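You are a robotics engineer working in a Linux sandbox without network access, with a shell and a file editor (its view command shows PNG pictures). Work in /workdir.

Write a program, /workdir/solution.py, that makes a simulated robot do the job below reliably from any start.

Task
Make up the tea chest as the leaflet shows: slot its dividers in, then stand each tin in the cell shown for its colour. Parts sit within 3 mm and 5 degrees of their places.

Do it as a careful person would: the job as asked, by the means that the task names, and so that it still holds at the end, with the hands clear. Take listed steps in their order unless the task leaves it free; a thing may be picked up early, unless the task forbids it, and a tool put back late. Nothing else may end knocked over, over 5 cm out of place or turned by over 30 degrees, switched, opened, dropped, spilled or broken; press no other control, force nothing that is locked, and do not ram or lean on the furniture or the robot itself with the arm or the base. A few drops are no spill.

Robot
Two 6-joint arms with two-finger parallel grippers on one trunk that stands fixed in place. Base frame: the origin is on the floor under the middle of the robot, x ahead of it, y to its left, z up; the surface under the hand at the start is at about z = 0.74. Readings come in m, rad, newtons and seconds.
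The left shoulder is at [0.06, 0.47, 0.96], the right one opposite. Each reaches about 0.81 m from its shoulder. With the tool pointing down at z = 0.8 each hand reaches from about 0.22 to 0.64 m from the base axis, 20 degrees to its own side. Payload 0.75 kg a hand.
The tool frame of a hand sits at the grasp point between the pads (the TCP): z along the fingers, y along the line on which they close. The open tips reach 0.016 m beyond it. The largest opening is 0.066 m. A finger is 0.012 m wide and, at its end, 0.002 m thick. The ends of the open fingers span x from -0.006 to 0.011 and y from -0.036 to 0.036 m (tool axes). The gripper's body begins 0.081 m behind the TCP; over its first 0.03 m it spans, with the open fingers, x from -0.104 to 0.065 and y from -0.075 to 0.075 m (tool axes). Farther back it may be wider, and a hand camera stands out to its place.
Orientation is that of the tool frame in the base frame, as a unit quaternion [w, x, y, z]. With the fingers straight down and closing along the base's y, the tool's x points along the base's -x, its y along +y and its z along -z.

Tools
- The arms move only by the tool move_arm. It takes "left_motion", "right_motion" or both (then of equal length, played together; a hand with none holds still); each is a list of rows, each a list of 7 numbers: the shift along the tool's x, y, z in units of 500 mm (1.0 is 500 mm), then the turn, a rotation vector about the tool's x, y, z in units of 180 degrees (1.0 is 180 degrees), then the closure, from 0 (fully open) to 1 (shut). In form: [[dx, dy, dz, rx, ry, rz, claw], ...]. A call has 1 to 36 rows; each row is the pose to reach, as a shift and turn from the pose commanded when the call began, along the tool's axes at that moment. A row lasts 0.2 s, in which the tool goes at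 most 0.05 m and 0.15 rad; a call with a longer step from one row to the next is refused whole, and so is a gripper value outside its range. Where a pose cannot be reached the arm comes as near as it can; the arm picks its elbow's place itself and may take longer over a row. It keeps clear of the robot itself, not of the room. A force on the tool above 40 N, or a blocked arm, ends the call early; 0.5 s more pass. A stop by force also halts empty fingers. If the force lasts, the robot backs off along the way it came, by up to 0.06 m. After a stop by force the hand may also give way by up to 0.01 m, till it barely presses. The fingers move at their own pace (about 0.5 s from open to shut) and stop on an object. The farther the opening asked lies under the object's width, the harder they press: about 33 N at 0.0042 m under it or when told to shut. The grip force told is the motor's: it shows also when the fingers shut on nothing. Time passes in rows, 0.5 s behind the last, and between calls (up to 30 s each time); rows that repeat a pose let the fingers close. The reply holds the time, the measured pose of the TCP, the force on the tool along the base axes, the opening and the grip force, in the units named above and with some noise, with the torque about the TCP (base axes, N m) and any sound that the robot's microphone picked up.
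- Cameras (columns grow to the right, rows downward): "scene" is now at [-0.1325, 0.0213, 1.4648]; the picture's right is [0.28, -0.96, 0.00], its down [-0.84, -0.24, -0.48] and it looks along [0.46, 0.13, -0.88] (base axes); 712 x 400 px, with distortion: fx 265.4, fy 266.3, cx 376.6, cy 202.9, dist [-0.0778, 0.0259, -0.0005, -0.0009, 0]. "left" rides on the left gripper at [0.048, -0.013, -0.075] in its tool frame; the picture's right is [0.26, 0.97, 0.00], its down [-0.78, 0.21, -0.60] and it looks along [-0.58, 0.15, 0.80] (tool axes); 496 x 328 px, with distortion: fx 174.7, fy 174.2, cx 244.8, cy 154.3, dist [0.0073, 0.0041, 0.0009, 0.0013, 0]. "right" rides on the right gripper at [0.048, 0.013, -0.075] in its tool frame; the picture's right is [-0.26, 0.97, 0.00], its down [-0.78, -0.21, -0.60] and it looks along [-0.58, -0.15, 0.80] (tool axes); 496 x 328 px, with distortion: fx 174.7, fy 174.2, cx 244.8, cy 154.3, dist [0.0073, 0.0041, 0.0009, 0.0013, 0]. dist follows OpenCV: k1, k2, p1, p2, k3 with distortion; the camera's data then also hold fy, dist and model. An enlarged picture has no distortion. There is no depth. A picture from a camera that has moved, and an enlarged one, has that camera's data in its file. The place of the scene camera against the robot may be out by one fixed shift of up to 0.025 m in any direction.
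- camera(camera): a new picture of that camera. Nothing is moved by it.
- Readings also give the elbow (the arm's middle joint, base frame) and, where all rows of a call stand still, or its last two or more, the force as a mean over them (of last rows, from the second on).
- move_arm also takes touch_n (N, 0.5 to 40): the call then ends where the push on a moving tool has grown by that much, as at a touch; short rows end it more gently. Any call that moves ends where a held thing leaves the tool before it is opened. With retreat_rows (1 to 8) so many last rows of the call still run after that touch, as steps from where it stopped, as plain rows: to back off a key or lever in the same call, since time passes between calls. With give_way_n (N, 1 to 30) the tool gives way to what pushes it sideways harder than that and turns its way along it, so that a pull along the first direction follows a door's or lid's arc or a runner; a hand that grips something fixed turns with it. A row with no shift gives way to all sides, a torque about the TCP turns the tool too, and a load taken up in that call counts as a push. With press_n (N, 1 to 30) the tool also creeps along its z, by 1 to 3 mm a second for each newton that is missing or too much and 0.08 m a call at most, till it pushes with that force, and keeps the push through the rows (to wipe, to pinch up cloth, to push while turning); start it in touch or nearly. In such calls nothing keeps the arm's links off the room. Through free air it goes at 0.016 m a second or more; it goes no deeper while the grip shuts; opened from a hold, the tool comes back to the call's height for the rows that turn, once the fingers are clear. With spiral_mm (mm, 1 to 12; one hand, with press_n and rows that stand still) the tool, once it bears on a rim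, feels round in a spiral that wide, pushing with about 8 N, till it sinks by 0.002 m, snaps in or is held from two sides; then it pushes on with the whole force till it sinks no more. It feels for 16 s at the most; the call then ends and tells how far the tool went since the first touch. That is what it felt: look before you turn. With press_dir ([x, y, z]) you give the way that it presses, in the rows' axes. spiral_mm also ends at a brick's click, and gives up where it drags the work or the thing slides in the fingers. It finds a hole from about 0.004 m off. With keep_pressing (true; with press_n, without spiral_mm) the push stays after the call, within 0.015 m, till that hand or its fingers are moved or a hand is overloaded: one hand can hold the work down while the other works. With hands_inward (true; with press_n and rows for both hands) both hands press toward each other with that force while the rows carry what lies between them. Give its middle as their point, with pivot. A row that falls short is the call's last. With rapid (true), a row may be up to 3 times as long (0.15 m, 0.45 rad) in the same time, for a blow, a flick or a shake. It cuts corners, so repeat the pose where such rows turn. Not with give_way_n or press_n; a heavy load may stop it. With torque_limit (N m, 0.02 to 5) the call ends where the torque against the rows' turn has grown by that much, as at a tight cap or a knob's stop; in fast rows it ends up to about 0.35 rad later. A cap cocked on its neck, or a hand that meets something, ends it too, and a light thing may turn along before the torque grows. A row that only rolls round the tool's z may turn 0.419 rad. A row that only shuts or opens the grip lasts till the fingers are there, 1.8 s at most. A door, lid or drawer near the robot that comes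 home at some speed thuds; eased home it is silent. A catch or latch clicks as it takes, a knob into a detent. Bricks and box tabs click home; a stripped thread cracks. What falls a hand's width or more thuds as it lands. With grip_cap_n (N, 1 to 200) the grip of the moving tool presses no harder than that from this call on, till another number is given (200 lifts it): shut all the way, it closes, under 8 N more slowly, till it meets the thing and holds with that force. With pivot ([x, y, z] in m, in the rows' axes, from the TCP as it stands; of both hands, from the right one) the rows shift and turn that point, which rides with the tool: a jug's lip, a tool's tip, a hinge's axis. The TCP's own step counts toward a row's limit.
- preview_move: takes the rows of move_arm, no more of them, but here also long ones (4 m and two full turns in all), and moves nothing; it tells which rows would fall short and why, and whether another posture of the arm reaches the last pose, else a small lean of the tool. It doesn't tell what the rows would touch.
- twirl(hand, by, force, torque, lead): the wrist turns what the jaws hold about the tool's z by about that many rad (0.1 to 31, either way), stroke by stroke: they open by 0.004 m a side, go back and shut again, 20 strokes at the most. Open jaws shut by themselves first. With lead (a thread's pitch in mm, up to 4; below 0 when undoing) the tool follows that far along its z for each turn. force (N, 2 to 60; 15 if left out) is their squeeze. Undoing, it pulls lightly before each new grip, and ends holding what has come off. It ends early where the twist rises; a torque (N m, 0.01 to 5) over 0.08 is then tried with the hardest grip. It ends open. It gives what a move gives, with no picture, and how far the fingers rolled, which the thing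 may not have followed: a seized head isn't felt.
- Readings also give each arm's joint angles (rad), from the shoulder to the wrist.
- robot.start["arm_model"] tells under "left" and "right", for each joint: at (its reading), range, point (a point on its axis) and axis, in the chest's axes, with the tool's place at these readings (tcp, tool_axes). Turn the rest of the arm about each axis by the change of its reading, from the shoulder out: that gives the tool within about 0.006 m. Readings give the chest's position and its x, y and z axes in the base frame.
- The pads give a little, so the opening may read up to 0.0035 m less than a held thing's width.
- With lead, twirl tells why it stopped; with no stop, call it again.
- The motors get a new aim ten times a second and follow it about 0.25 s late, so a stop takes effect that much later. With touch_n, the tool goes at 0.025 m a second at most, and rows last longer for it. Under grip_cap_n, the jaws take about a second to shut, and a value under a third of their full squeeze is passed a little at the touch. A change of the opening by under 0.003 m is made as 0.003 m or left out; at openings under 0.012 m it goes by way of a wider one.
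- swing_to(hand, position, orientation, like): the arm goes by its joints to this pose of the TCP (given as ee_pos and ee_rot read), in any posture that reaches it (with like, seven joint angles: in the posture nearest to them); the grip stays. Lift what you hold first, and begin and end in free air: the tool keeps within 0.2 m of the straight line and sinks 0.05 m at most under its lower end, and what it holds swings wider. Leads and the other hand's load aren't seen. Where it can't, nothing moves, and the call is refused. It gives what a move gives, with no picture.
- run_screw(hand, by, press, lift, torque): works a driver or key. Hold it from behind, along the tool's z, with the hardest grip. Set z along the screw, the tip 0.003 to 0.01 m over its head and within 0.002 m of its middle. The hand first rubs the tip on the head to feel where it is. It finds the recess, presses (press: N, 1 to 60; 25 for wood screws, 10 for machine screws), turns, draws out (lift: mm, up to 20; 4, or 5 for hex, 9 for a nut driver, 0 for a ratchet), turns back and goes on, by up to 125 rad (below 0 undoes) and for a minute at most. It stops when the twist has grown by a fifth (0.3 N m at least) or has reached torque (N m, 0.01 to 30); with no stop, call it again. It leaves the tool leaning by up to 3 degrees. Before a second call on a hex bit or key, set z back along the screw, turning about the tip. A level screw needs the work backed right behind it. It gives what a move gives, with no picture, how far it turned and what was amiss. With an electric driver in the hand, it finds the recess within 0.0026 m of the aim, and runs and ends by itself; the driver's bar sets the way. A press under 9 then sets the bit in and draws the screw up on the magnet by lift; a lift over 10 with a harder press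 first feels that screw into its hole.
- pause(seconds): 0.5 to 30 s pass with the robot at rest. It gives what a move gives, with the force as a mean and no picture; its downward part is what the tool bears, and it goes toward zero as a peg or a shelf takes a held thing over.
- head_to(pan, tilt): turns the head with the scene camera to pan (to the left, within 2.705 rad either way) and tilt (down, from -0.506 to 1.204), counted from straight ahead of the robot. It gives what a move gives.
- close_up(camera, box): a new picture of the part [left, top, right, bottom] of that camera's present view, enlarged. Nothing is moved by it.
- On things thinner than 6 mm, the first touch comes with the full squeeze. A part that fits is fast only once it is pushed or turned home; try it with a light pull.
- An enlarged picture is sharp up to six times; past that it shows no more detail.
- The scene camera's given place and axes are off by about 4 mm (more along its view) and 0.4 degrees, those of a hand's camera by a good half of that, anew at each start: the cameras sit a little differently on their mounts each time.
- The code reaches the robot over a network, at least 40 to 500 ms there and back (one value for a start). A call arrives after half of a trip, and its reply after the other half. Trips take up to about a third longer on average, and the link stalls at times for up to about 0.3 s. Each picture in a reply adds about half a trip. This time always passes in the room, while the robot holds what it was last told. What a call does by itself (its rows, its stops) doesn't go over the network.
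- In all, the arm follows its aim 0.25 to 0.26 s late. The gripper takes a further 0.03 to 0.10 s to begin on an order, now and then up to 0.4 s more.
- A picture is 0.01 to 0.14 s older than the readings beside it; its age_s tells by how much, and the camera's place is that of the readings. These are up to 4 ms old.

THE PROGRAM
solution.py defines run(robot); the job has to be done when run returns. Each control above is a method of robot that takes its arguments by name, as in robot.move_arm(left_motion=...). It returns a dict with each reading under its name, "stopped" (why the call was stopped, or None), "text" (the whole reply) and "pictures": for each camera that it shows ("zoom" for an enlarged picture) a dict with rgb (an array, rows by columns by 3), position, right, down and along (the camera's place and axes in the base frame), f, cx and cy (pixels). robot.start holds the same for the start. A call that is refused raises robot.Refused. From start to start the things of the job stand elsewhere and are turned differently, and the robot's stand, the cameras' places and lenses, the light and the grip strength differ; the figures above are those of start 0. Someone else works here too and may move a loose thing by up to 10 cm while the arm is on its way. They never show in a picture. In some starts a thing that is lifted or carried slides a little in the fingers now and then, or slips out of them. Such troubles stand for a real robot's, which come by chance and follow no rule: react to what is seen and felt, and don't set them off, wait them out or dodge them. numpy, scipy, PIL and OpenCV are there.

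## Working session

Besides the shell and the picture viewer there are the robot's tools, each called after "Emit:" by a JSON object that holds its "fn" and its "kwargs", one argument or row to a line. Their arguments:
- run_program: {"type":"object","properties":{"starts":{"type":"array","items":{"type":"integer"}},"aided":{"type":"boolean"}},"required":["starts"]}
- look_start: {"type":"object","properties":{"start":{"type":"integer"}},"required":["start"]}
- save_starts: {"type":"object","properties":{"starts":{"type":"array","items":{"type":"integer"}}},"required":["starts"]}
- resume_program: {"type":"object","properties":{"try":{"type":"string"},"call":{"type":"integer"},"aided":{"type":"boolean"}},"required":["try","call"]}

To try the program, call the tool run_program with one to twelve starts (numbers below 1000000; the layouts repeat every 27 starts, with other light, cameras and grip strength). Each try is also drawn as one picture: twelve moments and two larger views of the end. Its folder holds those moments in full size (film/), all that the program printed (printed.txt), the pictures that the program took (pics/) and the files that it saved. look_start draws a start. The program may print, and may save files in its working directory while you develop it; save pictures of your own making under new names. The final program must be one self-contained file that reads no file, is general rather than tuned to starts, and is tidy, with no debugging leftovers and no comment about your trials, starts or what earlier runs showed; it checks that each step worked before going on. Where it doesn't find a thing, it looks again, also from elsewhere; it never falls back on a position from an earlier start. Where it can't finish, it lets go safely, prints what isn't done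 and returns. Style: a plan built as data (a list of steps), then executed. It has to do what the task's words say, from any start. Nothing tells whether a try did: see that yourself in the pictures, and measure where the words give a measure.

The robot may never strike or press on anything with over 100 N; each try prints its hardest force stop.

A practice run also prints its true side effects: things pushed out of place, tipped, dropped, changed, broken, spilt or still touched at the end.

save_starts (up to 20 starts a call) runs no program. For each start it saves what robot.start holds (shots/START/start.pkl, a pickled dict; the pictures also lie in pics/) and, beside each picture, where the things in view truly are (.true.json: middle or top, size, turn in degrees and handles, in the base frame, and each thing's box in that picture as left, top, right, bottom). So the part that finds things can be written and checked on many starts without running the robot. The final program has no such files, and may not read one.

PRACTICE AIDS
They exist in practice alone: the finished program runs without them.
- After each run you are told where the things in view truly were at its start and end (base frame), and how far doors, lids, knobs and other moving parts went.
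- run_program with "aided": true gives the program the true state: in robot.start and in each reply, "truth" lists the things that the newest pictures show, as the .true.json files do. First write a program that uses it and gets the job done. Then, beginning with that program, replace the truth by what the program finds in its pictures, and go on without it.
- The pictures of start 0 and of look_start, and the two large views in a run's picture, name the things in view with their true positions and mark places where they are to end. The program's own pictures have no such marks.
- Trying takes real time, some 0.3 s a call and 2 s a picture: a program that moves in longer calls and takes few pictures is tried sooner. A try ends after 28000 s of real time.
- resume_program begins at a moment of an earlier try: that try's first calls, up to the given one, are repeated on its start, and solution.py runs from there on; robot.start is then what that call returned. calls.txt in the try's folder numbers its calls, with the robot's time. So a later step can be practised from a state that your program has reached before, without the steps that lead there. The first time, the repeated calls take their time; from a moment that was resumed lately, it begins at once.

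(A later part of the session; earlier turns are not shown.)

```bash
cd /workdir; cat src/f_plan.py src/e_survey.py
```

```text
# ---------------------------------------------------------------- choosing grasps

Hold = namedtuple("Hold", "pose cost")
Leg = namedtuple("Leg", "cost arm hold source target")
Handling = namedtuple("Handling", "holds spins width pick_opening release_opening")

LEANS = np.array([0, 10, 20, 29, 37, 46, 57, 68]) * DEG
ALL_ROUND = np.arange(24) * 15 * DEG
CARRY = FLOOR + TIN_H + 0.024


def hold_at(point, lean, cost=0.0, heading=0.0):
    """A part's pose in the tool frame with the pads at that point of it."""
    R = hand_axes(heading, lean)
    return Hold(Pose(point - R @ PAD, R).inv(), cost + (lean / (20 * DEG)) ** 2)


def divider_handling(offsets):
    holds = [hold_at(np.array([x, 0, BOARD_H - 0.014]), lean, cost) for x, cost in offsets for lean in LEANS[:5]]
    return Handling(holds, (0, np.pi), BOARD_T, 0.024, 0.016)


def chest_handling():
    x, y, z = (CHEST_L - WALL) / 2, (CHEST_W - WALL) / 2, RIM - 0.011
    walls = [((k * PITCH, side * y, z), 0, abs(k) / 2) for k in (-1.5, -0.5, 0.5, 1.5) for side in (-1, 1)]
    walls += [((side * x, k * PITCH, z), np.pi / 2, 1) for k in (-0.5, 0.5) for side in (-1, 1)]
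    holds = [hold_at(np.array(point), lean, cost, heading + back)
             for point, heading, cost in walls for back in (0, np.pi) for lean in LEANS[:3]]
    return Handling(holds, (0,), WALL + MM, 0.028, 0.024)


def tin_handling():
    holds = [hold_at(np.array([min(0.012 * np.tan(lean) - 0.5 * MM, 0.006), 0, TIN_H - depth]), lean, cost)
             for depth, cost in ((0.017, 0), (0.0125, 0.7)) for lean in LEANS]
    holds += [hold_at(Z * (TIN_H - 0.02), -lean, 2) for lean in LEANS[2:7]]
    return Handling(holds, ALL_ROUND, 2 * TIN_R, WIDEST, 0.054)


HANDLING = {LONG: divider_handling([(-0.015, 0), (0.015, 0), (-0.035, 0.7), (0.035, 0.7)]),
            SHORT: divider_handling([(-0.022, 0), (0.024, 0.2), (-0.031, 0.7), (0.036, 0.7)]),
            CHEST: chest_handling(), **dict.fromkeys(TINS.values(), tin_handling())}


def spun(pose, angle):
    return pose @ Pose(R=turn(Z * angle))


def carried(shape, pose):
    """The pose of a part lifted to where it passes over everything."""
    return pose.shifted(Z * max(TABLE + CARRY - pose(shape.hull)[:, 2].min(), 0))


def stance(arm, shape, pose, hold, spins, opening, obstacles, margin=1.0):
    """The easiest of a part's like poses for the arm to hold it in, with its cost."""
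    best, points = (np.inf, None), hand_points(opening)
    options = [spun(pose, spin) for spin in spins]
    for option in sorted(options, key=lambda option: arm.chain.stretch(option @ hold.inv())):
        low, high = option @ hold.inv(), carried(shape, option) @ hold.inv()
        cost = arm.strain(high, margin) if abs(low.R[2, 1]) < 0.2 else np.inf
        if cost < best[0] and np.isfinite(arm.strain(low, margin)):
            room = min(clearance(tool(points), obstacles) for tool in (low, high)) + 0.003 * (1 - margin)
            if room > MM and cost + 4 * MM / room < best[0]:
                best = cost + 4 * MM / room, option
    return best


def pick_opening(shape, source):
    """How far the fingers are opened for a part: less for one that is in the chest."""
    in_chest = source.tilt < 10 * DEG and FLOOR / 2 < source.p[2] - TABLE < RIM - 0.01
    return HANDLING[shape].release_opening if in_chest and isinstance(shape, Tin) else HANDLING[shape].pick_opening


def best_leg(arms, shape, source, target, obstacles, contents=()):
    """The easiest way for one arm to take a part, with its contents, from source to target."""
    handling, opening, best = HANDLING[shape], pick_opening(shape, source), Leg(np.inf, None, None, None, None)
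    for hold in sorted(handling.holds, key=lambda hold: hold.cost):
        if contents and clearance((source @ hold.pose.inv())(hand_points(opening)), contents) < 0.003:
            continue
        for arm in arms:
            if hold.cost < best.cost:
                taking, start = stance(arm, shape, source, hold.pose, handling.spins, opening, obstacles)
                if hold.cost + taking < best.cost:
                    leaving, end = stance(arm, shape, target, hold.pose, handling.spins, handling.release_opening, obstacles)
                    if hold.cost + taking + leaving < best.cost:
                        best = Leg(hold.cost + taking + leaving, arm, hold.pose, start, end)
    return best


def free_spots(arms, near, obstacles, count=3):
    """Clear places on the table that these arms reach with ease."""
    spots = GRID[40:170:5, 60:380:5].reshape(-1, 3)
    room = np.min([shape.distance(pose.inv()(spots + Z * height))
                   for shape, pose in obstacles for height in (0.015, 0.06)], axis=0)
    far = np.max([np.linalg.norm((spots - arm.chain.shoulder)[:, :2], axis=1) for arm in arms], axis=0)
    cost = np.maximum(far, 0.5) + 0.15 * np.linalg.norm(spots - near, axis=1) - 0.7 * np.minimum(room, 0.075)
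    chosen = []
    for k in np.argsort(cost):
        if room[k] > TIN_R + 0.02 and all(np.linalg.norm(spots[k] - spot.p) > 0.06 for spot in chosen):
            chosen.append(Pose(spots[k]))
        if len(chosen) == count:
            break
    return chosen


def first_leg(arms, shape, source, target, obstacles):
    """The way straight to the target or, where that is too hard, the way to a stop on the table."""
    best = best_leg(arms, shape, source, target, obstacles)
    if best.cost > 5.5 and isinstance(shape, Tin):
        for first in arms:
            for second in arms:
                for spot in free_spots((first, second), target.p, obstacles):
                    leg = best_leg([first], shape, source, spot, obstacles)
                    if leg.cost + 2 < best.cost:
                        total = leg.cost + 2 + best_leg([second], shape, spot, target, obstacles).cost
                        best = leg._replace(cost=total) if total < best.cost else best
    return best


def hardship(arms, shape, place, chests):
    """For each pose of the chest, how hard the place in it is to reach."""
    handling = HANDLING[shape]
    spins = (np.arange(4) * 90 + [[30], [45], [60]]).ravel() * DEG if isinstance(shape, Tin) else handling.spins
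    raised = place.shifted(Z * (CARRY - place.p[2]))
    wrists = np.array([(spun(raised, spin) @ hold.pose.inv())(arms[0].chain.wrist)
                       for hold in handling.holds for spin in spins])
    costs = np.repeat([hold.cost for hold in handling.holds], len(spins))
    shoulders = np.array([[chest.inv()(arm.chain.shoulder) for arm in arms] for chest in chests])
    stretch = np.linalg.norm(shoulders[:, :, None] - wrists, axis=3)
    return (costs + reach_cost(stretch)).min((1, 2))


def chest_shift(arms, chest, tasks, contents, obstacles):
    """A short way to draw the chest to where all tasks (arms, shape, place) are within easy reach."""
    steps = np.arange(-8, 9) * 0.014
    moves = np.stack(np.meshgrid(steps, steps, np.arange(-6, 7) * 8 * DEG), -1).reshape(-1, 3)
    chests = [chest.turned(Z * angle).shifted((dx, dy, 0)) for dx, dy, angle in moves]
    far, angle = np.hypot(moves[:, 0], moves[:, 1]), np.abs(moves[:, 2])
    cost = far / 0.015 + angle / (12 * DEG) + 10 * ((far > 0.045) | (angle > 25 * DEG))
    for hands, shape, place in tasks:
        hard = hardship(hands, shape, place, chests)
        cost += 0.2 * hard + 3 * np.maximum(hard - (4 if isinstance(shape, Tin) else 2), 0)
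    staying = cost[len(cost) // 2]
    shell = np.vstack([box_points(np.array([-CHEST_L, CHEST_L, -CHEST_W, CHEST_W, z, z]) / 2, 0.008) for z in (0.03, 0.08)])
    room = min(0.012, clearance(chest(shell), obstacles) - MM)
    for k in np.argsort(cost)[:600]:
        way = [chest.towards(chests[k], share) for share in np.linspace(0.15, 1, 7)]
        if cost[k] < staying and all(clearance(pose(shell), obstacles) > room for pose in way):
            leg = best_leg(arms, CHEST, chest, chests[k], obstacles, contents)
            if leg.arm and all(clearance((pose @ leg.hold.inv())(hand_points(WALL)), obstacles) > 0.004 for pose in way):
                return leg
    return None
# ---------------------------------------------------------------- finding things by their colours

GRID_STEP = 0.003
GRID = np.stack(np.meshgrid(np.arange(0.09, 0.90, GRID_STEP), np.arange(-0.63, 0.66, GRID_STEP), [TABLE],
                            indexing="ij"), -1)[:, :, 0]
PALETTE = {"grey": GREY, "bamboo": BAMBOO, "walnut": WALNUT, "slate": SLATE, **TIN_COLOURS}
PANEL_MIDDLE, PANEL_SCALE = np.array([0.1353, 0.063, 0]), 0.55

Found = namedtuple("Found", "score pose")

# A lattice of rays from an eye, how far each runs to something known, and how much it shows a part's colour.
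Clues = namedtuple("Clues", "eye rays reach weight")


def tone(colour):
    """Redness and blueness against green, and brightness, as logarithms."""
    level = np.log(colour)
    return np.stack([level[..., 0] - level[..., 1], level[..., 2] - level[..., 1], level[..., 1]], -1)


def unlikeness(tones, colour):
    """How far the tones are from a colour in light or shade, in squared likely deviations."""
    wanted = tone(np.array(colour))
    strength, hue = np.linalg.norm(wanted[:2]), np.arctan2(wanted[1], wanted[0])
    off = tones[..., :2] - wanted[:2]
    along = off @ [np.cos(hue), np.sin(hue)] / (0.022 + 0.27 * strength)
    across = off @ [-np.sin(hue), np.cos(hue)] / (0.022 + 0.09 * strength)
    shade = 0.08 if colour == GREY else 0.25
    return along ** 2 + across ** 2 + ((tones[..., 2] - wanted[2] + shade) / (0.15 + shade)) ** 2


def frame(half_x, half_y, height):
    """Points round a rectangle."""
    return np.array([(x * half_x, y * half_y, height) for x in np.linspace(-1, 1, 7) for y in np.linspace(-1, 1, 4)
                     if abs(x) == 1 or abs(y) == 1])


class Survey:
    """Looks for things on the table in one picture."""

    def __init__(self, view):
        self.view = view
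        table = view.project(GRID[60:190:4, 40:390:4].reshape(-1, 3))
        white = np.median(view.sample(table[view.shows(table)]), axis=0)
        self.tones = tone((view.smooth + 4) / (white + 4))
        odds = {name: np.exp(-0.5 * unlikeness(self.tones, colour)) for name, colour in PALETTE.items()}
        total = sum(odds.values()) + 0.002
        self.shares = {name: odd / total for name, odd in odds.items()}
        self.shares["black"] = self.shares["black"] + 0.5 * self.shares["slate"]
        self.shares["ink"] = 1 - self.shares["grey"]
        self.pixels = {}

    def share(self, name, points):
        """How much of these points shows that colour."""
        return self.view.sample(self.view.project(points), self.shares[name].astype(np.float32)).mean()

    def scan(self, name, inside, outside, yaws=(0.0,), allowed=True):
        """The place where that colour shows at the inside points and not at the outside ones."""
        image = (self.shares[name] * self.view.clear).astype(np.float32)
        points = np.vstack([inside, outside])
        weights = np.r_[np.full(len(inside), 1 / len(inside)), np.full(len(outside), -1 / len(outside))]
        heights = np.round(points[:, 2] / 0.002).astype(int)
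        layers = {}
        for height in set(heights):
            if height not in self.pixels:
                self.pixels[height] = self.view.project(GRID + Z * height * 0.002).astype(np.float32)
            layers[height] = np.pad(cv2.remap(image, self.pixels[height], None, cv2.INTER_LINEAR), 100)
        best = Found(-1.0, None)
        for yaw in yaws:
            total = np.zeros(GRID.shape[:2], np.float32)
            steps = np.round(points @ turn(Z * yaw).T / GRID_STEP).astype(int) + 100
            for (i, j, _), height, weight in zip(steps, heights, weights):
                total += np.float32(weight) * layers[height][i:i + len(total), j:j + total.shape[1]]
            total = cv2.GaussianBlur(total, (0, 0), 0.8) * allowed
            index = np.unravel_index(total.argmax(), total.shape)
            if total[index] > best.score:
                best = Found(total[index], Pose(GRID[index], turn(Z * yaw)))
        return best

    def chest(self):
        a, b = CHEST_L / 2, CHEST_W / 2
        inside = np.vstack([frame(a - 0.005, b - 0.005, height) for height in (RIM, 0.004)])
        outside = np.vstack([frame(a + 0.007, b + 0.007, height) for height in (RIM, 0)])
        return self.scan("bamboo", inside, outside, np.arange(0, 180, 3) * DEG)

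    def stand(self, dividers, yaws, allowed):
        inside, outside = [], []
        for shape, pose in dividers:
            half = shape.length / 2
            inside.append(pose([(x * (half - 0.005), 0, z) for x in np.linspace(-1, 1, 6) for z in (0.022, 0.034)]))
            outside.append(pose([(x * (half + 0.009), 0, z) for x in (-1, 1) for z in (0.022, 0.034)]))
            outside.append(pose([(x * half, 0, BOARD_H + 0.006) for x in (-0.8, 0, 0.8)]))
        if not inside:
            return self.scan("slate", frame(0.037, 0.062, STAND_H), frame(0.058, 0.083, STAND_H / 2), yaws, allowed)
        return self.scan("walnut", np.vstack(inside), np.vstack(outside), yaws, allowed)

    def tin(self, colour, allowed):
        inside = np.vstack([ring(0.017, TIN_H), ring(0.013, 0.044, 4), ring(0.013, 0.022, 4), ring(0.013, 0.004, 4)])
        return self.scan(colour, inside, ring(0.033, TIN_H, 12), allowed=allowed)

    def leaflet(self):
        a, b = PANEL_SCALE * CHEST_L / 2, PANEL_SCALE * CHEST_W / 2
        figures = [(x + dx, y - dx / 3, 0) for x, y in ((-0.136, 0.192), (-0.136, 0.075), (0, 0.066))
                   for dx in (-0.033, 0, 0.033)]
        paper = [(x, y, 0) for x in (-0.206, -0.071) for y in (0.075, 0.11, 0.16, 0.22)]
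        inside = np.vstack([PANEL_MIDDLE + frame(a - 0.004, b - 0.004, 0), figures])
        outside = np.vstack([PANEL_MIDDLE + frame(a + 0.006, b + 0.006, 0), paper])
        return self.scan("ink", SHEET(inside), SHEET(outside), np.arange(-140, -39, 2.5) * DEG)

    def layout(self, leaflet):
        """The colour that the leaflet's view from above shows in each cell, and how well they all match."""
        discs = [leaflet(SHEET(PANEL_MIDDLE + PANEL_SCALE * cell + ring(0.005, 0))) for cell in CELLS]
        tones = np.median(self.view.sample(self.view.project(discs), self.tones.astype(np.float32)), axis=1)
        inks = np.array([tone(np.array(colour)) for colour in TIN_COLOURS.values()]) - [0, 0, 0.35]
        misses = np.linalg.norm((tones[:, None] - inks) * [1, 0.6, 0.4], axis=2)
        cells, chosen = linear_sum_assignment(misses)
        return [list(TIN_COLOURS)[k] for k in chosen], misses[cells, chosen].max()

    def clues(self, shape, known, stride):
        """What speaks for a part along each ray, where no known body of its colour is in the way."""
        view = self.view
        pixels = np.stack(np.meshgrid(*[np.arange(0, size, stride) for size in view.size]), -1)
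        rays = unit(np.dstack([(pixels - view.c) / view.f, np.ones(pixels.shape[:2])]) @ view.pose.R.T)
        reach, face, _ = cast(view.pose.p, rays.reshape(-1, 3), known)
        confusing = np.array([False] + [body.shape is LEAFLET or body.shape.shade == shape.shade for body in known])
        share = view.sample(pixels, cv2.blur(self.shares[shape.shade].astype(np.float32), (stride, stride)))
        weight = (share - 0.25) * view.shows(pixels) * ~confusing[face // FACES].reshape(share.shape)
        return Clues(view.pose.p, rays, reach.reshape(share.shape), weight)

    def patches(self, shape, known):
        """Points over the table where the biggest unexplained patches of a part's colour are."""
        eye, rays, _, weight = self.clues(shape, known, 2)
        points = eye + rays * ((TABLE + 0.04 - eye[2]) / np.minimum(rays[..., 2:], -0.1))
        on_table_top = (points[..., 0] > 0.1) & (points[..., 0] < 0.8) & (np.abs(points[..., 1]) < 0.8)
        size = 0.006 * self.view.f[0] / (eye[2] - TABLE)
        mass = cv2.GaussianBlur(np.maximum(weight, -0.05) * on_table_top, (0, 0), size)
        for _ in range(3):
            index = np.unravel_index(mass.argmax(), mass.shape)
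            if mass[index] > 0.08:
                yield points[index]
            mass[np.linalg.norm(points - points[index], axis=2) < shape.radius + 0.02] = 0


def likely_poses(shape, point, views, count=480):
    """Poses of a part near a point whose outline covers most of its colour in the views, bred from random ones."""
    near = []
    for eye, rays, reach, weight in views:
        keep = np.linalg.norm(np.cross(point - eye, rays), axis=2) < 1.6 * shape.radius + 0.025
        near.append(Clues(eye, rays[keep], reach[keep] + 0.003, weight[keep] / (np.maximum(weight[keep], 0).sum() + 9)))

    def cover(pose):
        sunk = max(TABLE - pose(shape.hull)[:, 2].min() - 0.003, 0)
        return sum(weight @ (shape.hit(pose.inv()(eye), rays @ pose.R)[0] < reach)
                   for eye, rays, reach, weight in near) - 20 * sunk

    rng, ray = np.random.default_rng(0), unit(point - near[0].eye)
    poses = [Pose(point + rng.normal(0, shape.radius / 4, 3) + rng.normal(0, 0.03) * ray - R @ shape.centre, R)
             for R in Rotation.from_quat(rng.normal(size=(count, 4))).as_matrix()]
    for noise in (1, 0.8, 0.6, 0.45, 0.3, 0.2):
        best = sorted(poses, key=cover, reverse=True)[:count // 16]
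        poses = best + [pose.turned(rng.normal(0, noise * 0.3, 3), pose(shape.centre)).shifted(rng.normal(0, noise * 0.007, 3))
                        for pose in best for _ in range(7)]
    return best[:12:4]
```

```bash
cd /workdir; sed -n 490,640p runs/027_start6/trace.txt | grep -v "scan" | cut -c1-230
```

```text
[243 464s]   fit143 short v1 sc 0.79 n 113 d [-0.05  0.2  -0.44] [ 0.06  0.31 -0.06]
[243 464s] REVIEW third short divider
[243 464s]   fit144 short v1 sc 0.82 n 112 d [ 0.16 -0.21  0.63] [ 0.04 -0.13 -0.03]
[243 464s] fitted 4
[243 464s] PUT_IN black tin
[243 464s] SURVEY
[244 464s]   fit145 chest v1 sc 0.85 n 310 d [2.77 1.34 0.37] [ 0.   -0.01 -0.19]
[245 464s]   fit146 chest v1 sc 0.77 n 1565 d [-0.7   0.37 -0.13] [ 0.01 -0.02  0.02]
[246 464s]    errs {'chest': (3,), 'green': (6,), 'yellow': (4,), 'red': (4,), 'cream': (3,), 'blue': (1,), 'black': (8,), 'orange': (6,), 'purple': (7,), 'stand': (7,)}
[246 464s]    mine chest [482.14  44.54 740.  ] 68.8 {'leaflet': [660, -93, 740], 'green tin': [315, 111, 740], 'yellow tin': [342, -144, 740], 'red tin': [423, -216, 740], 'cream tin': [432, -300, 740], 'blue tin': [573, -213, 74
[246 464s] LOCATE black tin
[247 464s]   fit147 black v1 sc 0.81 n 205 d [ 9.1   0.83 -0.66] [-0.03 -0.36  0.  ]
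[247 464s] TAKE black tin left cost 4.3 lean 29 grip [ 6.   0.  53.5]
[248 478s]     l n29 free err [ 0.29  1.22 -2.26] [ 0.35 -0.17 -0.09] dq [-0.   2.3  2.9 -7.6 -1.1  2.4] z 117.8 op 66.0
[249 478s]   fit148 black v1 sc 0.84 n 136 d [-0.72  0.36 -0.46] [-0.06  0.05 -0.  ]
[251 482s]     l n4 free err [ 1.49 -0.65  2.29] [-0.09 -0.09  0.27] dq [-0.9 -1.1 -6.  -4.5  5.2  6.8] z 92.0 op 66.0
[252 482s]   fit149 black v1 sc 0.75 n 149 d [ 0.15  0.4  -0.04] [ 0.   -0.04 -0.  ]
[252 482s] CLOSE_ON left black tin  
[253 484s]     l n5 free err [ 0.57 -0.73  1.98] [-0.26 -0.2   0.26] dq [ 0.9 -2.9 -0.1 -8.5 -2.4 12. ] z 72.5 op 66.0
[254 486s]     l n3 free err [-1.17  0.06  0.29] [0.01 0.32 0.23] dq [ 1.2 -1.4  0.4  4.3  3.9  2.8] z 64.8 op 66.0
[255 487s] LIFT left 
[256 490s]     l n6 cont err [-0.56 -1.04  1.02] [ 0.24  0.08 -0.24] dq [ 1.5  1.3 -8.3  2.4 11.3 -5.1] z 85.5 op 44.3
[256 490s] CHECK_HOLD left
[258 490s]   fit150 black v2 sc 0.76 n 166 d [0.73 0.41 0.26] [ 0.27 -0.4   0.08]
[258 490s] hold: pad in part [ 5.51 -0.16 53.19] lat 0.16 roll,yaw [-0.27 -0.06] lean -28.86
[258 490s]    TRUE [0.328, -0.042, 0.794] -155.0 0 mine [328.95 -39.78 793.38] rel None
[259 494s] STOPPED move_arm stopped in row 8 (left hand): the held thing left the tool; the commanded pose is now the measured one
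[259 494s] TROUBLE the left arm was stopped: stopped in row 8 (left hand): the held thing left the tool; the commanded pose is now the measured one
[259 494s] RECOVER
[261 496s]     l n1 cont err [ 2.21 -4.02 16.84] [-1.78 -1.08 -0.15] dq [  0.1 -21.3 -10.4  -1.4  -4.5  -2.4] z 185.3 op 12.1
[261 496s] PUT_IN black tin
[261 496s] SURVEY
[262 503s]     l n27 free err [-1.76  0.2  -3.27] [-1.42 -1.32 -0.12] dq [-35.7 -13.4  20.5  32.3 -17.5 -35.2] z 336.7 op 12.1
[264 504s]   fit151 chest v1 sc 0.86 n 312 d [-0.02  0.23  0.33] [ 0.   -0.03 -0.17]
[265 504s]   fit152 chest v1 sc 0.77 n 1569 d [-0.69  0.35 -0.16] [ 0.   -0.03  0.02]
[266 504s]    errs {'chest': (3,), 'green': (6,), 'yellow': (4,), 'red': (4,), 'cream': (3,), 'blue': (1,), 'orange': (6,), 'purple': (7,), 'stand': (7,), 'black': (26, 90)}
[266 504s]    mine chest [482.2   44.55 740.  ] 68.8 {'leaflet': [660, -93, 740], 'green tin': [315, 111, 740], 'yellow tin': [342, -144, 740], 'red tin': [423, -216, 740], 'cream tin': [432, -300, 740], 'blue tin': [573, -213, 74
[266 504s] LOCATE black tin
[267 504s]   fit153 black v1 sc 0.15 n 207 d [7.82 2.78 0.14] [ 0.01 -0.    0.  ]
[267 504s] REVIEW black tin
[267 504s] TROUBLE the black tin is not in its cell
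[267 504s] SEARCH black tin
[268 504s] EXAMINE black tin 
[271 516s]     r n35 free err [-1.73 -0.25 -2.13] [-0.12  0.02  0.04] dq [ 3.7  0.3  7.1 -2.3 -4.2  5.3] z 201.3 op 66.0
[273 522s]     r n19 free err [-2.01  2.99 -2.27] [ 0.01 -0.06  0.34] dq [ 7.2  4.4 -0.1 -0.6 -5.1  1.4] z 178.5 op 66.0
[274 522s]   fit154 black v3 sc 0.31 n 246 d [-7.23  1.22  0.52] [-4.96  6.31  0.95]
[274 522s]   fit155 black v3 sc 0.26 n 223 d [-0.76 -3.69 -2.79] [-3.44 -5.31  0.1 ]
[274 522s]   fit156 black v3 sc 0.33 n 224 d [-5.16 -3.25  6.17] [-11.87  -2.85   1.31]
[274 522s]   fit157 black v3 sc 0.37 n 208 d [ -8.93 -12.03  -4.08] [-13.19   3.29   1.68]
[274 522s]   fit158 black v3 sc 0.31 n 240 d [-5.93 -2.23  2.03] [-3.87 -0.19  0.5 ]
[274 522s]   fit159 black v3 sc 0.29 n 220 d [-5.43 -3.02 -2.97] [-1.29 -2.49  0.2 ]
[274 522s] found [406.18 -76.35 772.11] tilt 97 axis [-0.54 -0.83 -0.12] [([0.401, -0.087, 0.763], 90)]
[274 522s] SHIFT_CHEST
[274 522s] TROUBLE no arm has a clear way to bring the black tin to its place
[274 522s] RECOVER
[275 528s]     r n1 cont err [0.77 0.11 1.1 ] [0.03 0.11 0.01] dq [-1.6  2.5 -8.1  1.5  6.5 -2.1] z 181.6 op 66.0
[275 528s] PUT_IN black tin
[275 528s] SURVEY
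[276 532s]     r n17 free err [-3.61 -0.2   2.7 ] [-0.14 -0.08  0.04] dq [ -6.1 -11.4  -1.2  -1.8  10.4  -7. ] z 342.7 op 66.0
[277 532s]   fit160 chest v1 sc 0.86 n 295 d [0.04 0.18 0.26] [ 0.   -0.02 -0.18]
[278 532s]   fit161 chest v1 sc 0.77 n 1518 d [-0.73  0.38 -0.12] [ 0.   -0.02  0.02]
[279 532s]    errs {'chest': (3,), 'green': (6,), 'yellow': (4,), 'red': (4,), 'cream': (3,), 'blue': (1,), 'orange': (6,), 'purple': (7,), 'stand': (7,), 'black': (26, 90)}
[279 532s]    mine chest [482.23  44.55 740.  ] 68.8 {'leaflet': [660, -93, 740], 'green tin': [315, 111, 740], 'yellow tin': [342, -144, 740], 'red tin': [423, -216, 740], 'cream tin': [432, -300, 740], 'blue tin': [573, -213, 74
[279 532s] LOCATE black tin
[280 532s]   fit162 black v1 sc 0.16 n 207 d [7.85 2.66 0.11] [ 0.   -0.01  0.  ]
[280 532s] REVIEW black tin
[280 532s] TROUBLE the black tin is not in its cell
[280 532s] SEARCH black tin
[281 532s] EXAMINE black tin 
[284 545s]     r n35 free err [-0.02  1.36 -2.33] [-0.22  0.13 -0.08] dq [ 1.9  8.9 -5.1 -0.6  1.5  3.3] z 201.1 op 66.0
[286 550s]     r n19 free err [-0.7   1.2  -3.58] [-0.2   0.08 -0.02] dq [ 3.   7.1 -0.2 -1.  -3.3  3.6] z 177.2 op 66.0
[287 550s]   fit163 black v3 sc 0.29 n 225 d [ 2.54 -4.42 -2.04] [-1.2  -4.47  0.45]
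[287 550s]   fit164 black v3 sc 0.36 n 233 d [-2.25  3.73  6.37] [-0.64  8.03  0.29]
[287 550s]   fit165 black v3 sc 0.31 n 247 d [4.69 0.42 2.01] [0.43 2.35 0.05]
[287 550s]   fit166 black v3 sc 0.39 n 203 d [ 5.09  3.85 -7.33] [5.53 0.74 0.8 ]
[287 550s]   fit167 black v3 sc 0.29 n 195 d [ 10.64 -12.52   8.59] [-15.36  -7.62  -1.54]
[287 550s]   fit168 black v3 sc 0.22 n 288 d [ 0.44  4.63 -6.18] [-2.1   9.57  0.99]
[287 550s] found [404.56 -76.93 774.6 ] tilt 99 axis [-0.53 -0.83 -0.16] [([0.401, -0.087, 0.763], 90)]
[287 550s] SHIFT_CHEST
[287 550s] TROUBLE no arm has a clear way to bring the black tin to its place
[287 550s] RECOVER
[288 557s]     r n1 cont err [ 0.81  0.43 -0.08] [ 0.06  0.07 -0.09] dq [-1.3  3.6 -6.1  1.7  2.5  0. ] z 179.0 op 66.0
[288 557s] PUT_IN black tin
[288 557s] SURVEY
[289 562s]     r n17 free err [-0.93  0.1   0.74] [-0.24 -0.65 -0.1 ] dq [ -1.8 -10.7   4.9   0.5  -6.2  -0. ] z 340.7 op 66.0
[290 562s]   fit169 chest v1 sc 0.86 n 296 d [0.03 0.2  0.29] [-0.   -0.02 -0.18]
[291 562s]   fit170 chest v1 sc 0.77 n 1519 d [-0.72  0.35 -0.15] [ 0.   -0.03  0.01]
[292 562s]    errs {'chest': (3,), 'green': (6,), 'yellow': (4,), 'red': (4,), 'cream': (3,), 'blue': (1,), 'orange': (6,), 'purple': (7,), 'stand': (7,), 'black': (26, 90)}
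[292 562s]    mine chest [482.24  44.56 740.  ] 68.8 {'leaflet': [660, -93, 740], 'green tin': [315, 111, 740], 'yellow tin': [342, -144, 740], 'red tin': [423, -216, 740], 'cream tin': [432, -300, 740], 'blue tin': [573, -213, 74
[292 562s] LOCATE black tin
[293 562s]   fit171 black v1 sc 0.16 n 207 d [7.88 2.74 0.12] [ 0.01 -0.01  0.  ]
[293 562s] REVIEW black tin
[293 562s] TROUBLE the black tin is not in its cell
[293 562s] SEARCH black tin
[294 562s] EXAMINE black tin 
[297 574s]     r n35 free err [-1.32  1.17 -1.81] [ 0.02  0.15 -0.16] dq [ 3.4  4.1  0.1  1.  -1.6  6.7] z 201.6 op 66.0
[299 580s]     r n19 free err [-2.33  1.39 -0.99] [-0.02 -0.33 -0.17] dq [  6.7  -4.5  11.   -3.6 -10.1  10.4] z 179.8 op 66.0
[300 580s]   fit172 black v3 sc 0.28 n 274 d [ 8.72  2.78 -6.66] [ 8.   -3.55  1.31]
[300 580s]   fit173 black v3 sc 0.26 n 232 d [5.09 3.47 4.29] [-0.94 -0.56 -0.26]
[300 580s]   fit174 black v3 sc 0.24 n 292 d [-3.08  7.41 -3.84] [2.77 6.73 0.83]
[300 580s]   fit175 black v3 sc 0.28 n 250 d [ 3.95 -3.49  2.68] [ 4.5  -3.61  0.74]
[300 580s]   fit176 black v3 sc 0.27 n 222 d [ 5.29 -2.92 -3.44] [ 1.8  -3.23  0.29]
[300 580s]   fit177 black v3 sc 0.33 n 235 d [1.87 5.35 3.06] [3.92 5.5  0.87]
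[300 580s] TROUBLE the black tin is not there
[301 588s]     r n17 free err [-2.14  0.82  0.11] [-0.13 -0.18  0.02] dq [  0.5 -10.1   6.6  -0.8  -0.3   0. ] z 340.1 op 66.0
[302 593s]     l n20 free err [-1.59 -1.46 -2.14] [ 0.2   0.22 -0.1 ] dq [ 7.6  1.   5.4 -2.7 -3.2  5.6] z 288.8 op 12.1
[303 593s] EXAMINE black tin 
```

```bash
cd /workdir; cat src/c_vision.py
```

```text
# ---------------------------------------------------------------- pictures and model fitting

class View:
    """A picture with its camera; mend is a correction of the camera's given pose."""

    def __init__(self, picture, mend=Pose()):
        self.rgb = np.asarray(picture["rgb"])
        self.smooth = cv2.GaussianBlur(self.rgb.astype(np.float32), (0, 0), 0.8)
        axes = np.c_[picture["right"], picture["down"], picture["along"]]
        self.pose = mend @ Pose(picture["position"], Rotation.from_matrix(axes).as_matrix())
        self.f = np.array([picture["f"], picture.get("fy", picture["f"])], float)
        self.c = np.array([picture["cx"], picture["cy"]], float)
        self.dist = np.array(picture.get("dist", np.zeros(5)), float)
        self.size = np.array(self.rgb.shape[1::-1])
        self.clear = np.ones(self.rgb.shape[:2], np.uint8)

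    def project(self, points):
        local = self.pose.inv()(points)
        depth = np.maximum(local[..., 2], 0.004)
        x, y = local[..., 0] / depth, local[..., 1] / depth
        k1, k2, p1, p2, _ = self.dist
        r2 = np.minimum(x * x + y * y, 4.0)
        gain = 1 + k1 * r2 + k2 * r2 * r2
        bent = [x * gain + 2 * p1 * x * y + p2 * (r2 + 2 * x * x), y * gain + p1 * (r2 + 2 * y * y) + 2 * p2 * x * y]
        return np.stack(bent, -1) * self.f + self.c

    def sample(self, pixels, image=None):
        pixels = np.asarray(pixels, np.float32)
        flat = pixels.reshape(-1, 2)
        grid = np.resize(flat, (len(flat) // 4096 + 1, 4096, 2))
        values = cv2.remap(self.smooth if image is None else image, grid, None, cv2.INTER_LINEAR,
                           borderMode=cv2.BORDER_REPLICATE)
        return values.reshape(-1, *values.shape[2:])[:len(flat)].reshape(*pixels.shape[:-1], *values.shape[2:])

    def shows(self, pixels):
        inside = ((pixels > 2) & (pixels < self.size - 3)).all(-1)
        index = np.clip(np.round(pixels), 0, self.size - 1).astype(int)
        return inside & (self.clear[index[..., 1], index[..., 0]] > 0)

    def box(self, points):
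        """The part of the picture to enlarge for these points."""
        pixels = self.project(points)
        half = self.size / 2 * np.clip((np.ptp(pixels, axis=0) / self.size).max(), 1 / 6, 1)
        middle = np.clip((pixels.min(0) + pixels.max(0)) / 2, half, self.size - half)
        return [int(edge) for edge in np.r_[middle - half, middle + half]]

    def blank(self, points, margin=0):
        """Leave the outline of these points out of the picture."""
        hull = cv2.convexHull(np.clip(self.project(points), -8000, 8000).astype(np.int32))
        cv2.fillConvexPoly(self.clear, hull, 0)
        if margin:
            cv2.polylines(self.clear, [hull], True, 0, int(2 * margin))

    def blank_fingers(self, tool, opening, margin):
        for side in (-1, 1):
            sections = tool(finger_sections(opening, side))
            for a, b in zip(sections, sections[1:]):
                self.blank(np.vstack([a, b]), self.f[0] * margin)

    def blank_arm(self, arm):
        self.blank_fingers(arm.tool, arm.opening, 0.008)
        for part in HAND_BOXES:
            self.blank(arm.tool(box_points(part, 1)), self.f[0] * 0.008)
        joints = [arm.tool(arm.chain.wrist), arm.elbow, arm.chain.shoulder]
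        for a, b in zip(joints, joints[1:]):
            self.blank(np.vstack([a + 0.035 * CUBE, b + 0.035 * CUBE]))


def slides(*moves):
    """Freedoms of a fit: each a likely shift, as rows of (shift, turn about the base's origin)."""
    return np.array([np.r_[move, 0, 0, 0] for move in moves])


def swivels(about, *turns):
    return np.array([np.r_[np.cross(about, vector), vector] for vector in turns])


def anywhere(about, shift, angle):
    return np.vstack([slides(*np.eye(3) * shift), swivels(about, *np.eye(3) * angle)])


def along_table(about, shift, angle):
    return np.vstack([slides(X * shift, Y * shift), swivels(about, Z * angle)])


def apart(blocks):
    """For each block of freedoms, the rows of all blocks with only its own not zero."""
    return [np.vstack([other * (j == k) for j, other in enumerate(blocks)]) for k in range(len(blocks))]


def twisted(pose, twist):
    return pose.turned(twist[3:]).shifted(twist[:3] + np.cross(twist[3:], pose.p))


def visible_edges(view, movers, others, spacing):
    """Points of the movers' edges and lines that stand clear in the view, with the colour step expected at each."""
    eye, parts = view.pose.p, []
    for shape, pose in movers:
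        outline = shape.edges(pose.inv()(eye))
        parts.append(outline._replace(points=pose(outline.points), directions=outline.directions @ pose.R.T))
    points, directions, serial, ink, bulge = (np.concatenate(column) for column in zip(*parts))
    pixels = view.project(points)
    tangent = view.project(points + MM * directions) - pixels
    stride = np.ceil(spacing / np.maximum(np.linalg.norm(tangent, axis=1), 0.2)).astype(int)
    keep = view.shows(pixels) & (serial % stride == 0) & ((points - eye) @ view.pose.R[:, 2] > 0.02)
    points, directions, pixels, tangent, ink, bulge = (v[keep] for v in (points, directions, pixels, tangent, ink, bulge))
    printed = ink.any(1)
    if not len(points):
        return points, pixels, pixels, ink, printed
    rays, reach = unit(points - eye), np.linalg.norm(points - eye, axis=1)
    across = unit(np.cross(rays, directions))
    normal = unit(np.c_[-tangent[:, 1], tangent[:, 0]])
    gain = ((view.project(points + 0.1 * MM * across) - pixels) * normal).sum(1) / (0.1 * MM)
    probes = points + np.array([-2.6, -0.4, 0.4, 2.6])[:, None, None] * across / gain[:, None]
    depth, face, colour = (v.reshape(4, len(points), *v.shape[1:])
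                           for v in cast(eye, unit(probes - eye).reshape(-1, 3), list(movers) + list(others)))
    keep = np.where(printed, face[1] == face[2], (face[1] != face[2]) & (face[0] == face[1]) & (face[2] == face[3]))
    keep &= np.abs(np.minimum(depth[1], depth[2]) - reach) < 1.5 * MM + 4 / np.abs(gain) + bulge
    expected = np.where(printed[:, None], ink, colour[2]) - colour[1]
    return points[keep], pixels[keep], normal[keep], expected[keep], printed[keep]


def edge_profiles(view, pixels, normal, expected, printed, steps):
    """How much the picture looks like the expected edge or line at each step along the normals, from 0 to 1."""
    tangent = np.c_[normal[:, 1], -normal[:, 0]]
    line = pixels[:, None] + steps[:, None] * normal[:, None]
    colour = sum(view.sample(line + k * tangent[:, None]) for k in (-1.2, 0, 1.2)) / 3
    slope = np.gradient(colour, steps, axis=1)
    size = np.linalg.norm(slope, axis=2)
    trust = np.minimum(np.linalg.norm(expected, axis=1) * 1.5, 0.6)[:, None]
    signed = np.einsum("nsc,nc->ns", slope, unit(expected))
    tint = np.abs(slope @ unit(np.array([1.0, 0.0, -1.0])))
    raw = np.maximum(trust * signed + (1 - trust) * size, 0) + 0.5 * tint
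    shown, apart = np.einsum("nsc,nc->ns", colour, unit(expected)), int(round(2 / (steps[1] - steps[0])))
    ridge = shown - np.maximum(np.roll(shown, apart, 1), np.roll(shown, -apart, 1))
    ridge[:, :apart] = ridge[:, -apart:] = 0
    raw = np.where(printed[:, None], 0.7 * np.maximum(ridge, 0), raw)
    peak = np.zeros_like(raw, bool)
    peak[:, 1:-1] = (raw[:, 1:-1] > raw[:, :-2]) & (raw[:, 1:-1] >= raw[:, 2:])
    before, after = np.roll(raw, 1, 1), np.roll(raw, -1, 1)
    place = steps + (steps[1] - steps[0]) * np.clip(
        0.5 * (before - after) / np.minimum(before + after - 2 * raw, -1e-6), -0.5, 0.5)
    contrast = raw / (colour.mean(2) + 40)
    strength = contrast ** 2 / (contrast ** 2 + 0.055 ** 2)
    return np.where(peak & view.shows(line), strength, 0), place


class Fit(namedtuple("Fit", "move score count amounts spread")):
    """A fit's move, the share and number of edge points that show, and its freedoms' amounts and covariance."""

    def narrow(self, freedoms):
        """What doubt is left of these freedoms, which were the fit's first ones."""
        return np.linalg.cholesky(self.spread[:len(freedoms), :len(freedoms)]).T @ freedoms


def likeliest(fits):
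    most = max(fit.count for fit in fits) + 1
    return np.argmax([fit.score * (fit.count / most) ** 0.5 - 0.002 * fit.amounts @ fit.amounts for fit in fits])


class Fitter:
    """Finds the rigid move, within given freedoms, that lays bodies' edges onto pictures.

    Sways, one set of rows for each view, tell what more each freedom seems to move the bodies in that view.
    """

    def __init__(self, views, movers, freedoms, others=(), riders=(), sways=None):
        self.movers, self.others, self.riders = movers, list(others), list(riders)
        self.about = movers[0].pose.p
        self.freedoms = self.centred(freedoms)
        self.views = [(view, self.centred(freedoms + sway)) for view, sway in zip(views, sways or [0] * len(views))]

    def centred(self, freedoms):
        return np.c_[freedoms[:, :3] + np.cross(freedoms[:, 3:], self.about), freedoms[:, 3:]]

    def move(self, twist):
        R = turn(twist[3:])
        return Pose(self.about + twist[:3] - R @ self.about, R)

    def measure(self, amounts, steps, spacing, views):
        """Edge profiles round the moved bodies, and how the freedoms shift the edges along them."""
        parts = [(np.zeros((0, len(amounts))), np.zeros((0, len(steps))), np.zeros((0, len(steps))))]
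        for view, freedoms in views:
            move = self.move(amounts @ freedoms)
            movers, riders = (moved(group, move) for group in (self.movers, self.riders))
            points, pixels, normal, *expected = visible_edges(view, movers, riders + self.others, spacing)
            if len(points):
                drift = freedoms[:, None, :3] + np.cross(freedoms[:, None, 3:], points - move(self.about))
                slope = ((view.project(points + 1e-3 * drift) - pixels) * normal).sum(2).T * 1e3
                parts.append((slope, *edge_profiles(view, pixels, normal, *expected, steps)))
        return [np.vstack(column) for column in zip(*parts)]

    def search(self, seeds, keep):
        """The most promising rough alignments, from many random beginnings."""
        count = len(self.freedoms)
        start, steps = np.zeros(count), np.arange(-40.0, 41.0)
        slope, strength, _ = self.measure(start, steps, 5.0, self.views[:1])
        if len(slope) < 12:
            return [start]
        rows = np.arange(len(slope))
        amounts = np.random.default_rng(0).standard_normal((seeds, count))
        amounts[0] = 0
        products = (slope[:, :, None] * slope[:, None]).reshape(len(slope), -1)
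        for blur in (4.0, 2.2, 1.2):
            mass = gaussian_filter1d(strength ** 2, blur, axis=1, mode="constant") * blur * 2.5
            pull = gaussian_filter1d(strength ** 2 * steps, blur, axis=1, mode="constant") * blur * 2.5 / (mass + 1e-9)
            for _ in range(6):
                index = np.clip(np.round(amounts @ slope.T + 40), 0, 80).astype(int)
                weight = mass[rows, index] / (mass[rows, index] + 0.3)
                normal = (weight @ products).reshape(seeds, count, count) + np.eye(count) * 4 * blur ** 2
                amounts = np.linalg.solve(normal, ((weight * pull[rows, index]) @ slope)[..., None])[..., 0]
        shifts = amounts @ slope.T
        score = np.minimum(mass, 1)[rows, np.clip(np.round(shifts + 40), 0, 80).astype(int)].mean(1)
        chosen = []
        for k in np.argsort(0.002 * (amounts ** 2).sum(1) - score):
            if all(np.sqrt(((shifts[k] - shifts[j]) ** 2).mean()) > 1.5 for j in chosen):
                chosen.append(k)
            if len(chosen) == keep:
                break
        return amounts[chosen]

    def refine(self, amounts, widths, views):
        count, steps = len(amounts), np.arange(-9.0, 9.1, 0.5)
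        for stage in widths:
            slope, strength, place = self.measure(amounts, steps, 3.0, views)
            if len(slope) < 8:
                return Fit(self.move(amounts @ self.freedoms), 0.0, len(slope), amounts, np.eye(count))
            rows, change = np.arange(len(slope)), np.zeros(count)
            for width in stage:
                for _ in range(3):
                    miss = place - (slope @ change)[:, None]
                    liking = strength / (1 + (miss / width) ** 2) ** 2
                    best = liking.argmax(1)
                    weight = liking[rows, best] * strength[rows, best]
                    normal = slope.T @ (slope * weight[:, None]) + np.eye(count)
                    change = np.linalg.solve(normal, slope.T @ (weight * place[rows, best]) - amounts)
            amounts = amounts + change
        score = (strength * np.exp(-0.5 * (miss / 0.9) ** 2)).max(1).mean()
        return Fit(self.move(amounts @ self.freedoms), score, len(slope), amounts, np.linalg.inv(normal))

    def run(self, seeds=150, keep=3):
        """Search in the first view, then refine in all of them."""
        starts = self.search(seeds, keep) if seeds else [np.zeros(len(self.freedoms))]
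        tries = [self.refine(start, [(3, 2), (1.5, 1.2)], self.views[:1]) for start in starts]
        return self.refine(tries[likeliest(tries)].amounts, [(3, 2), (1.5, 1.0)], self.views)
```

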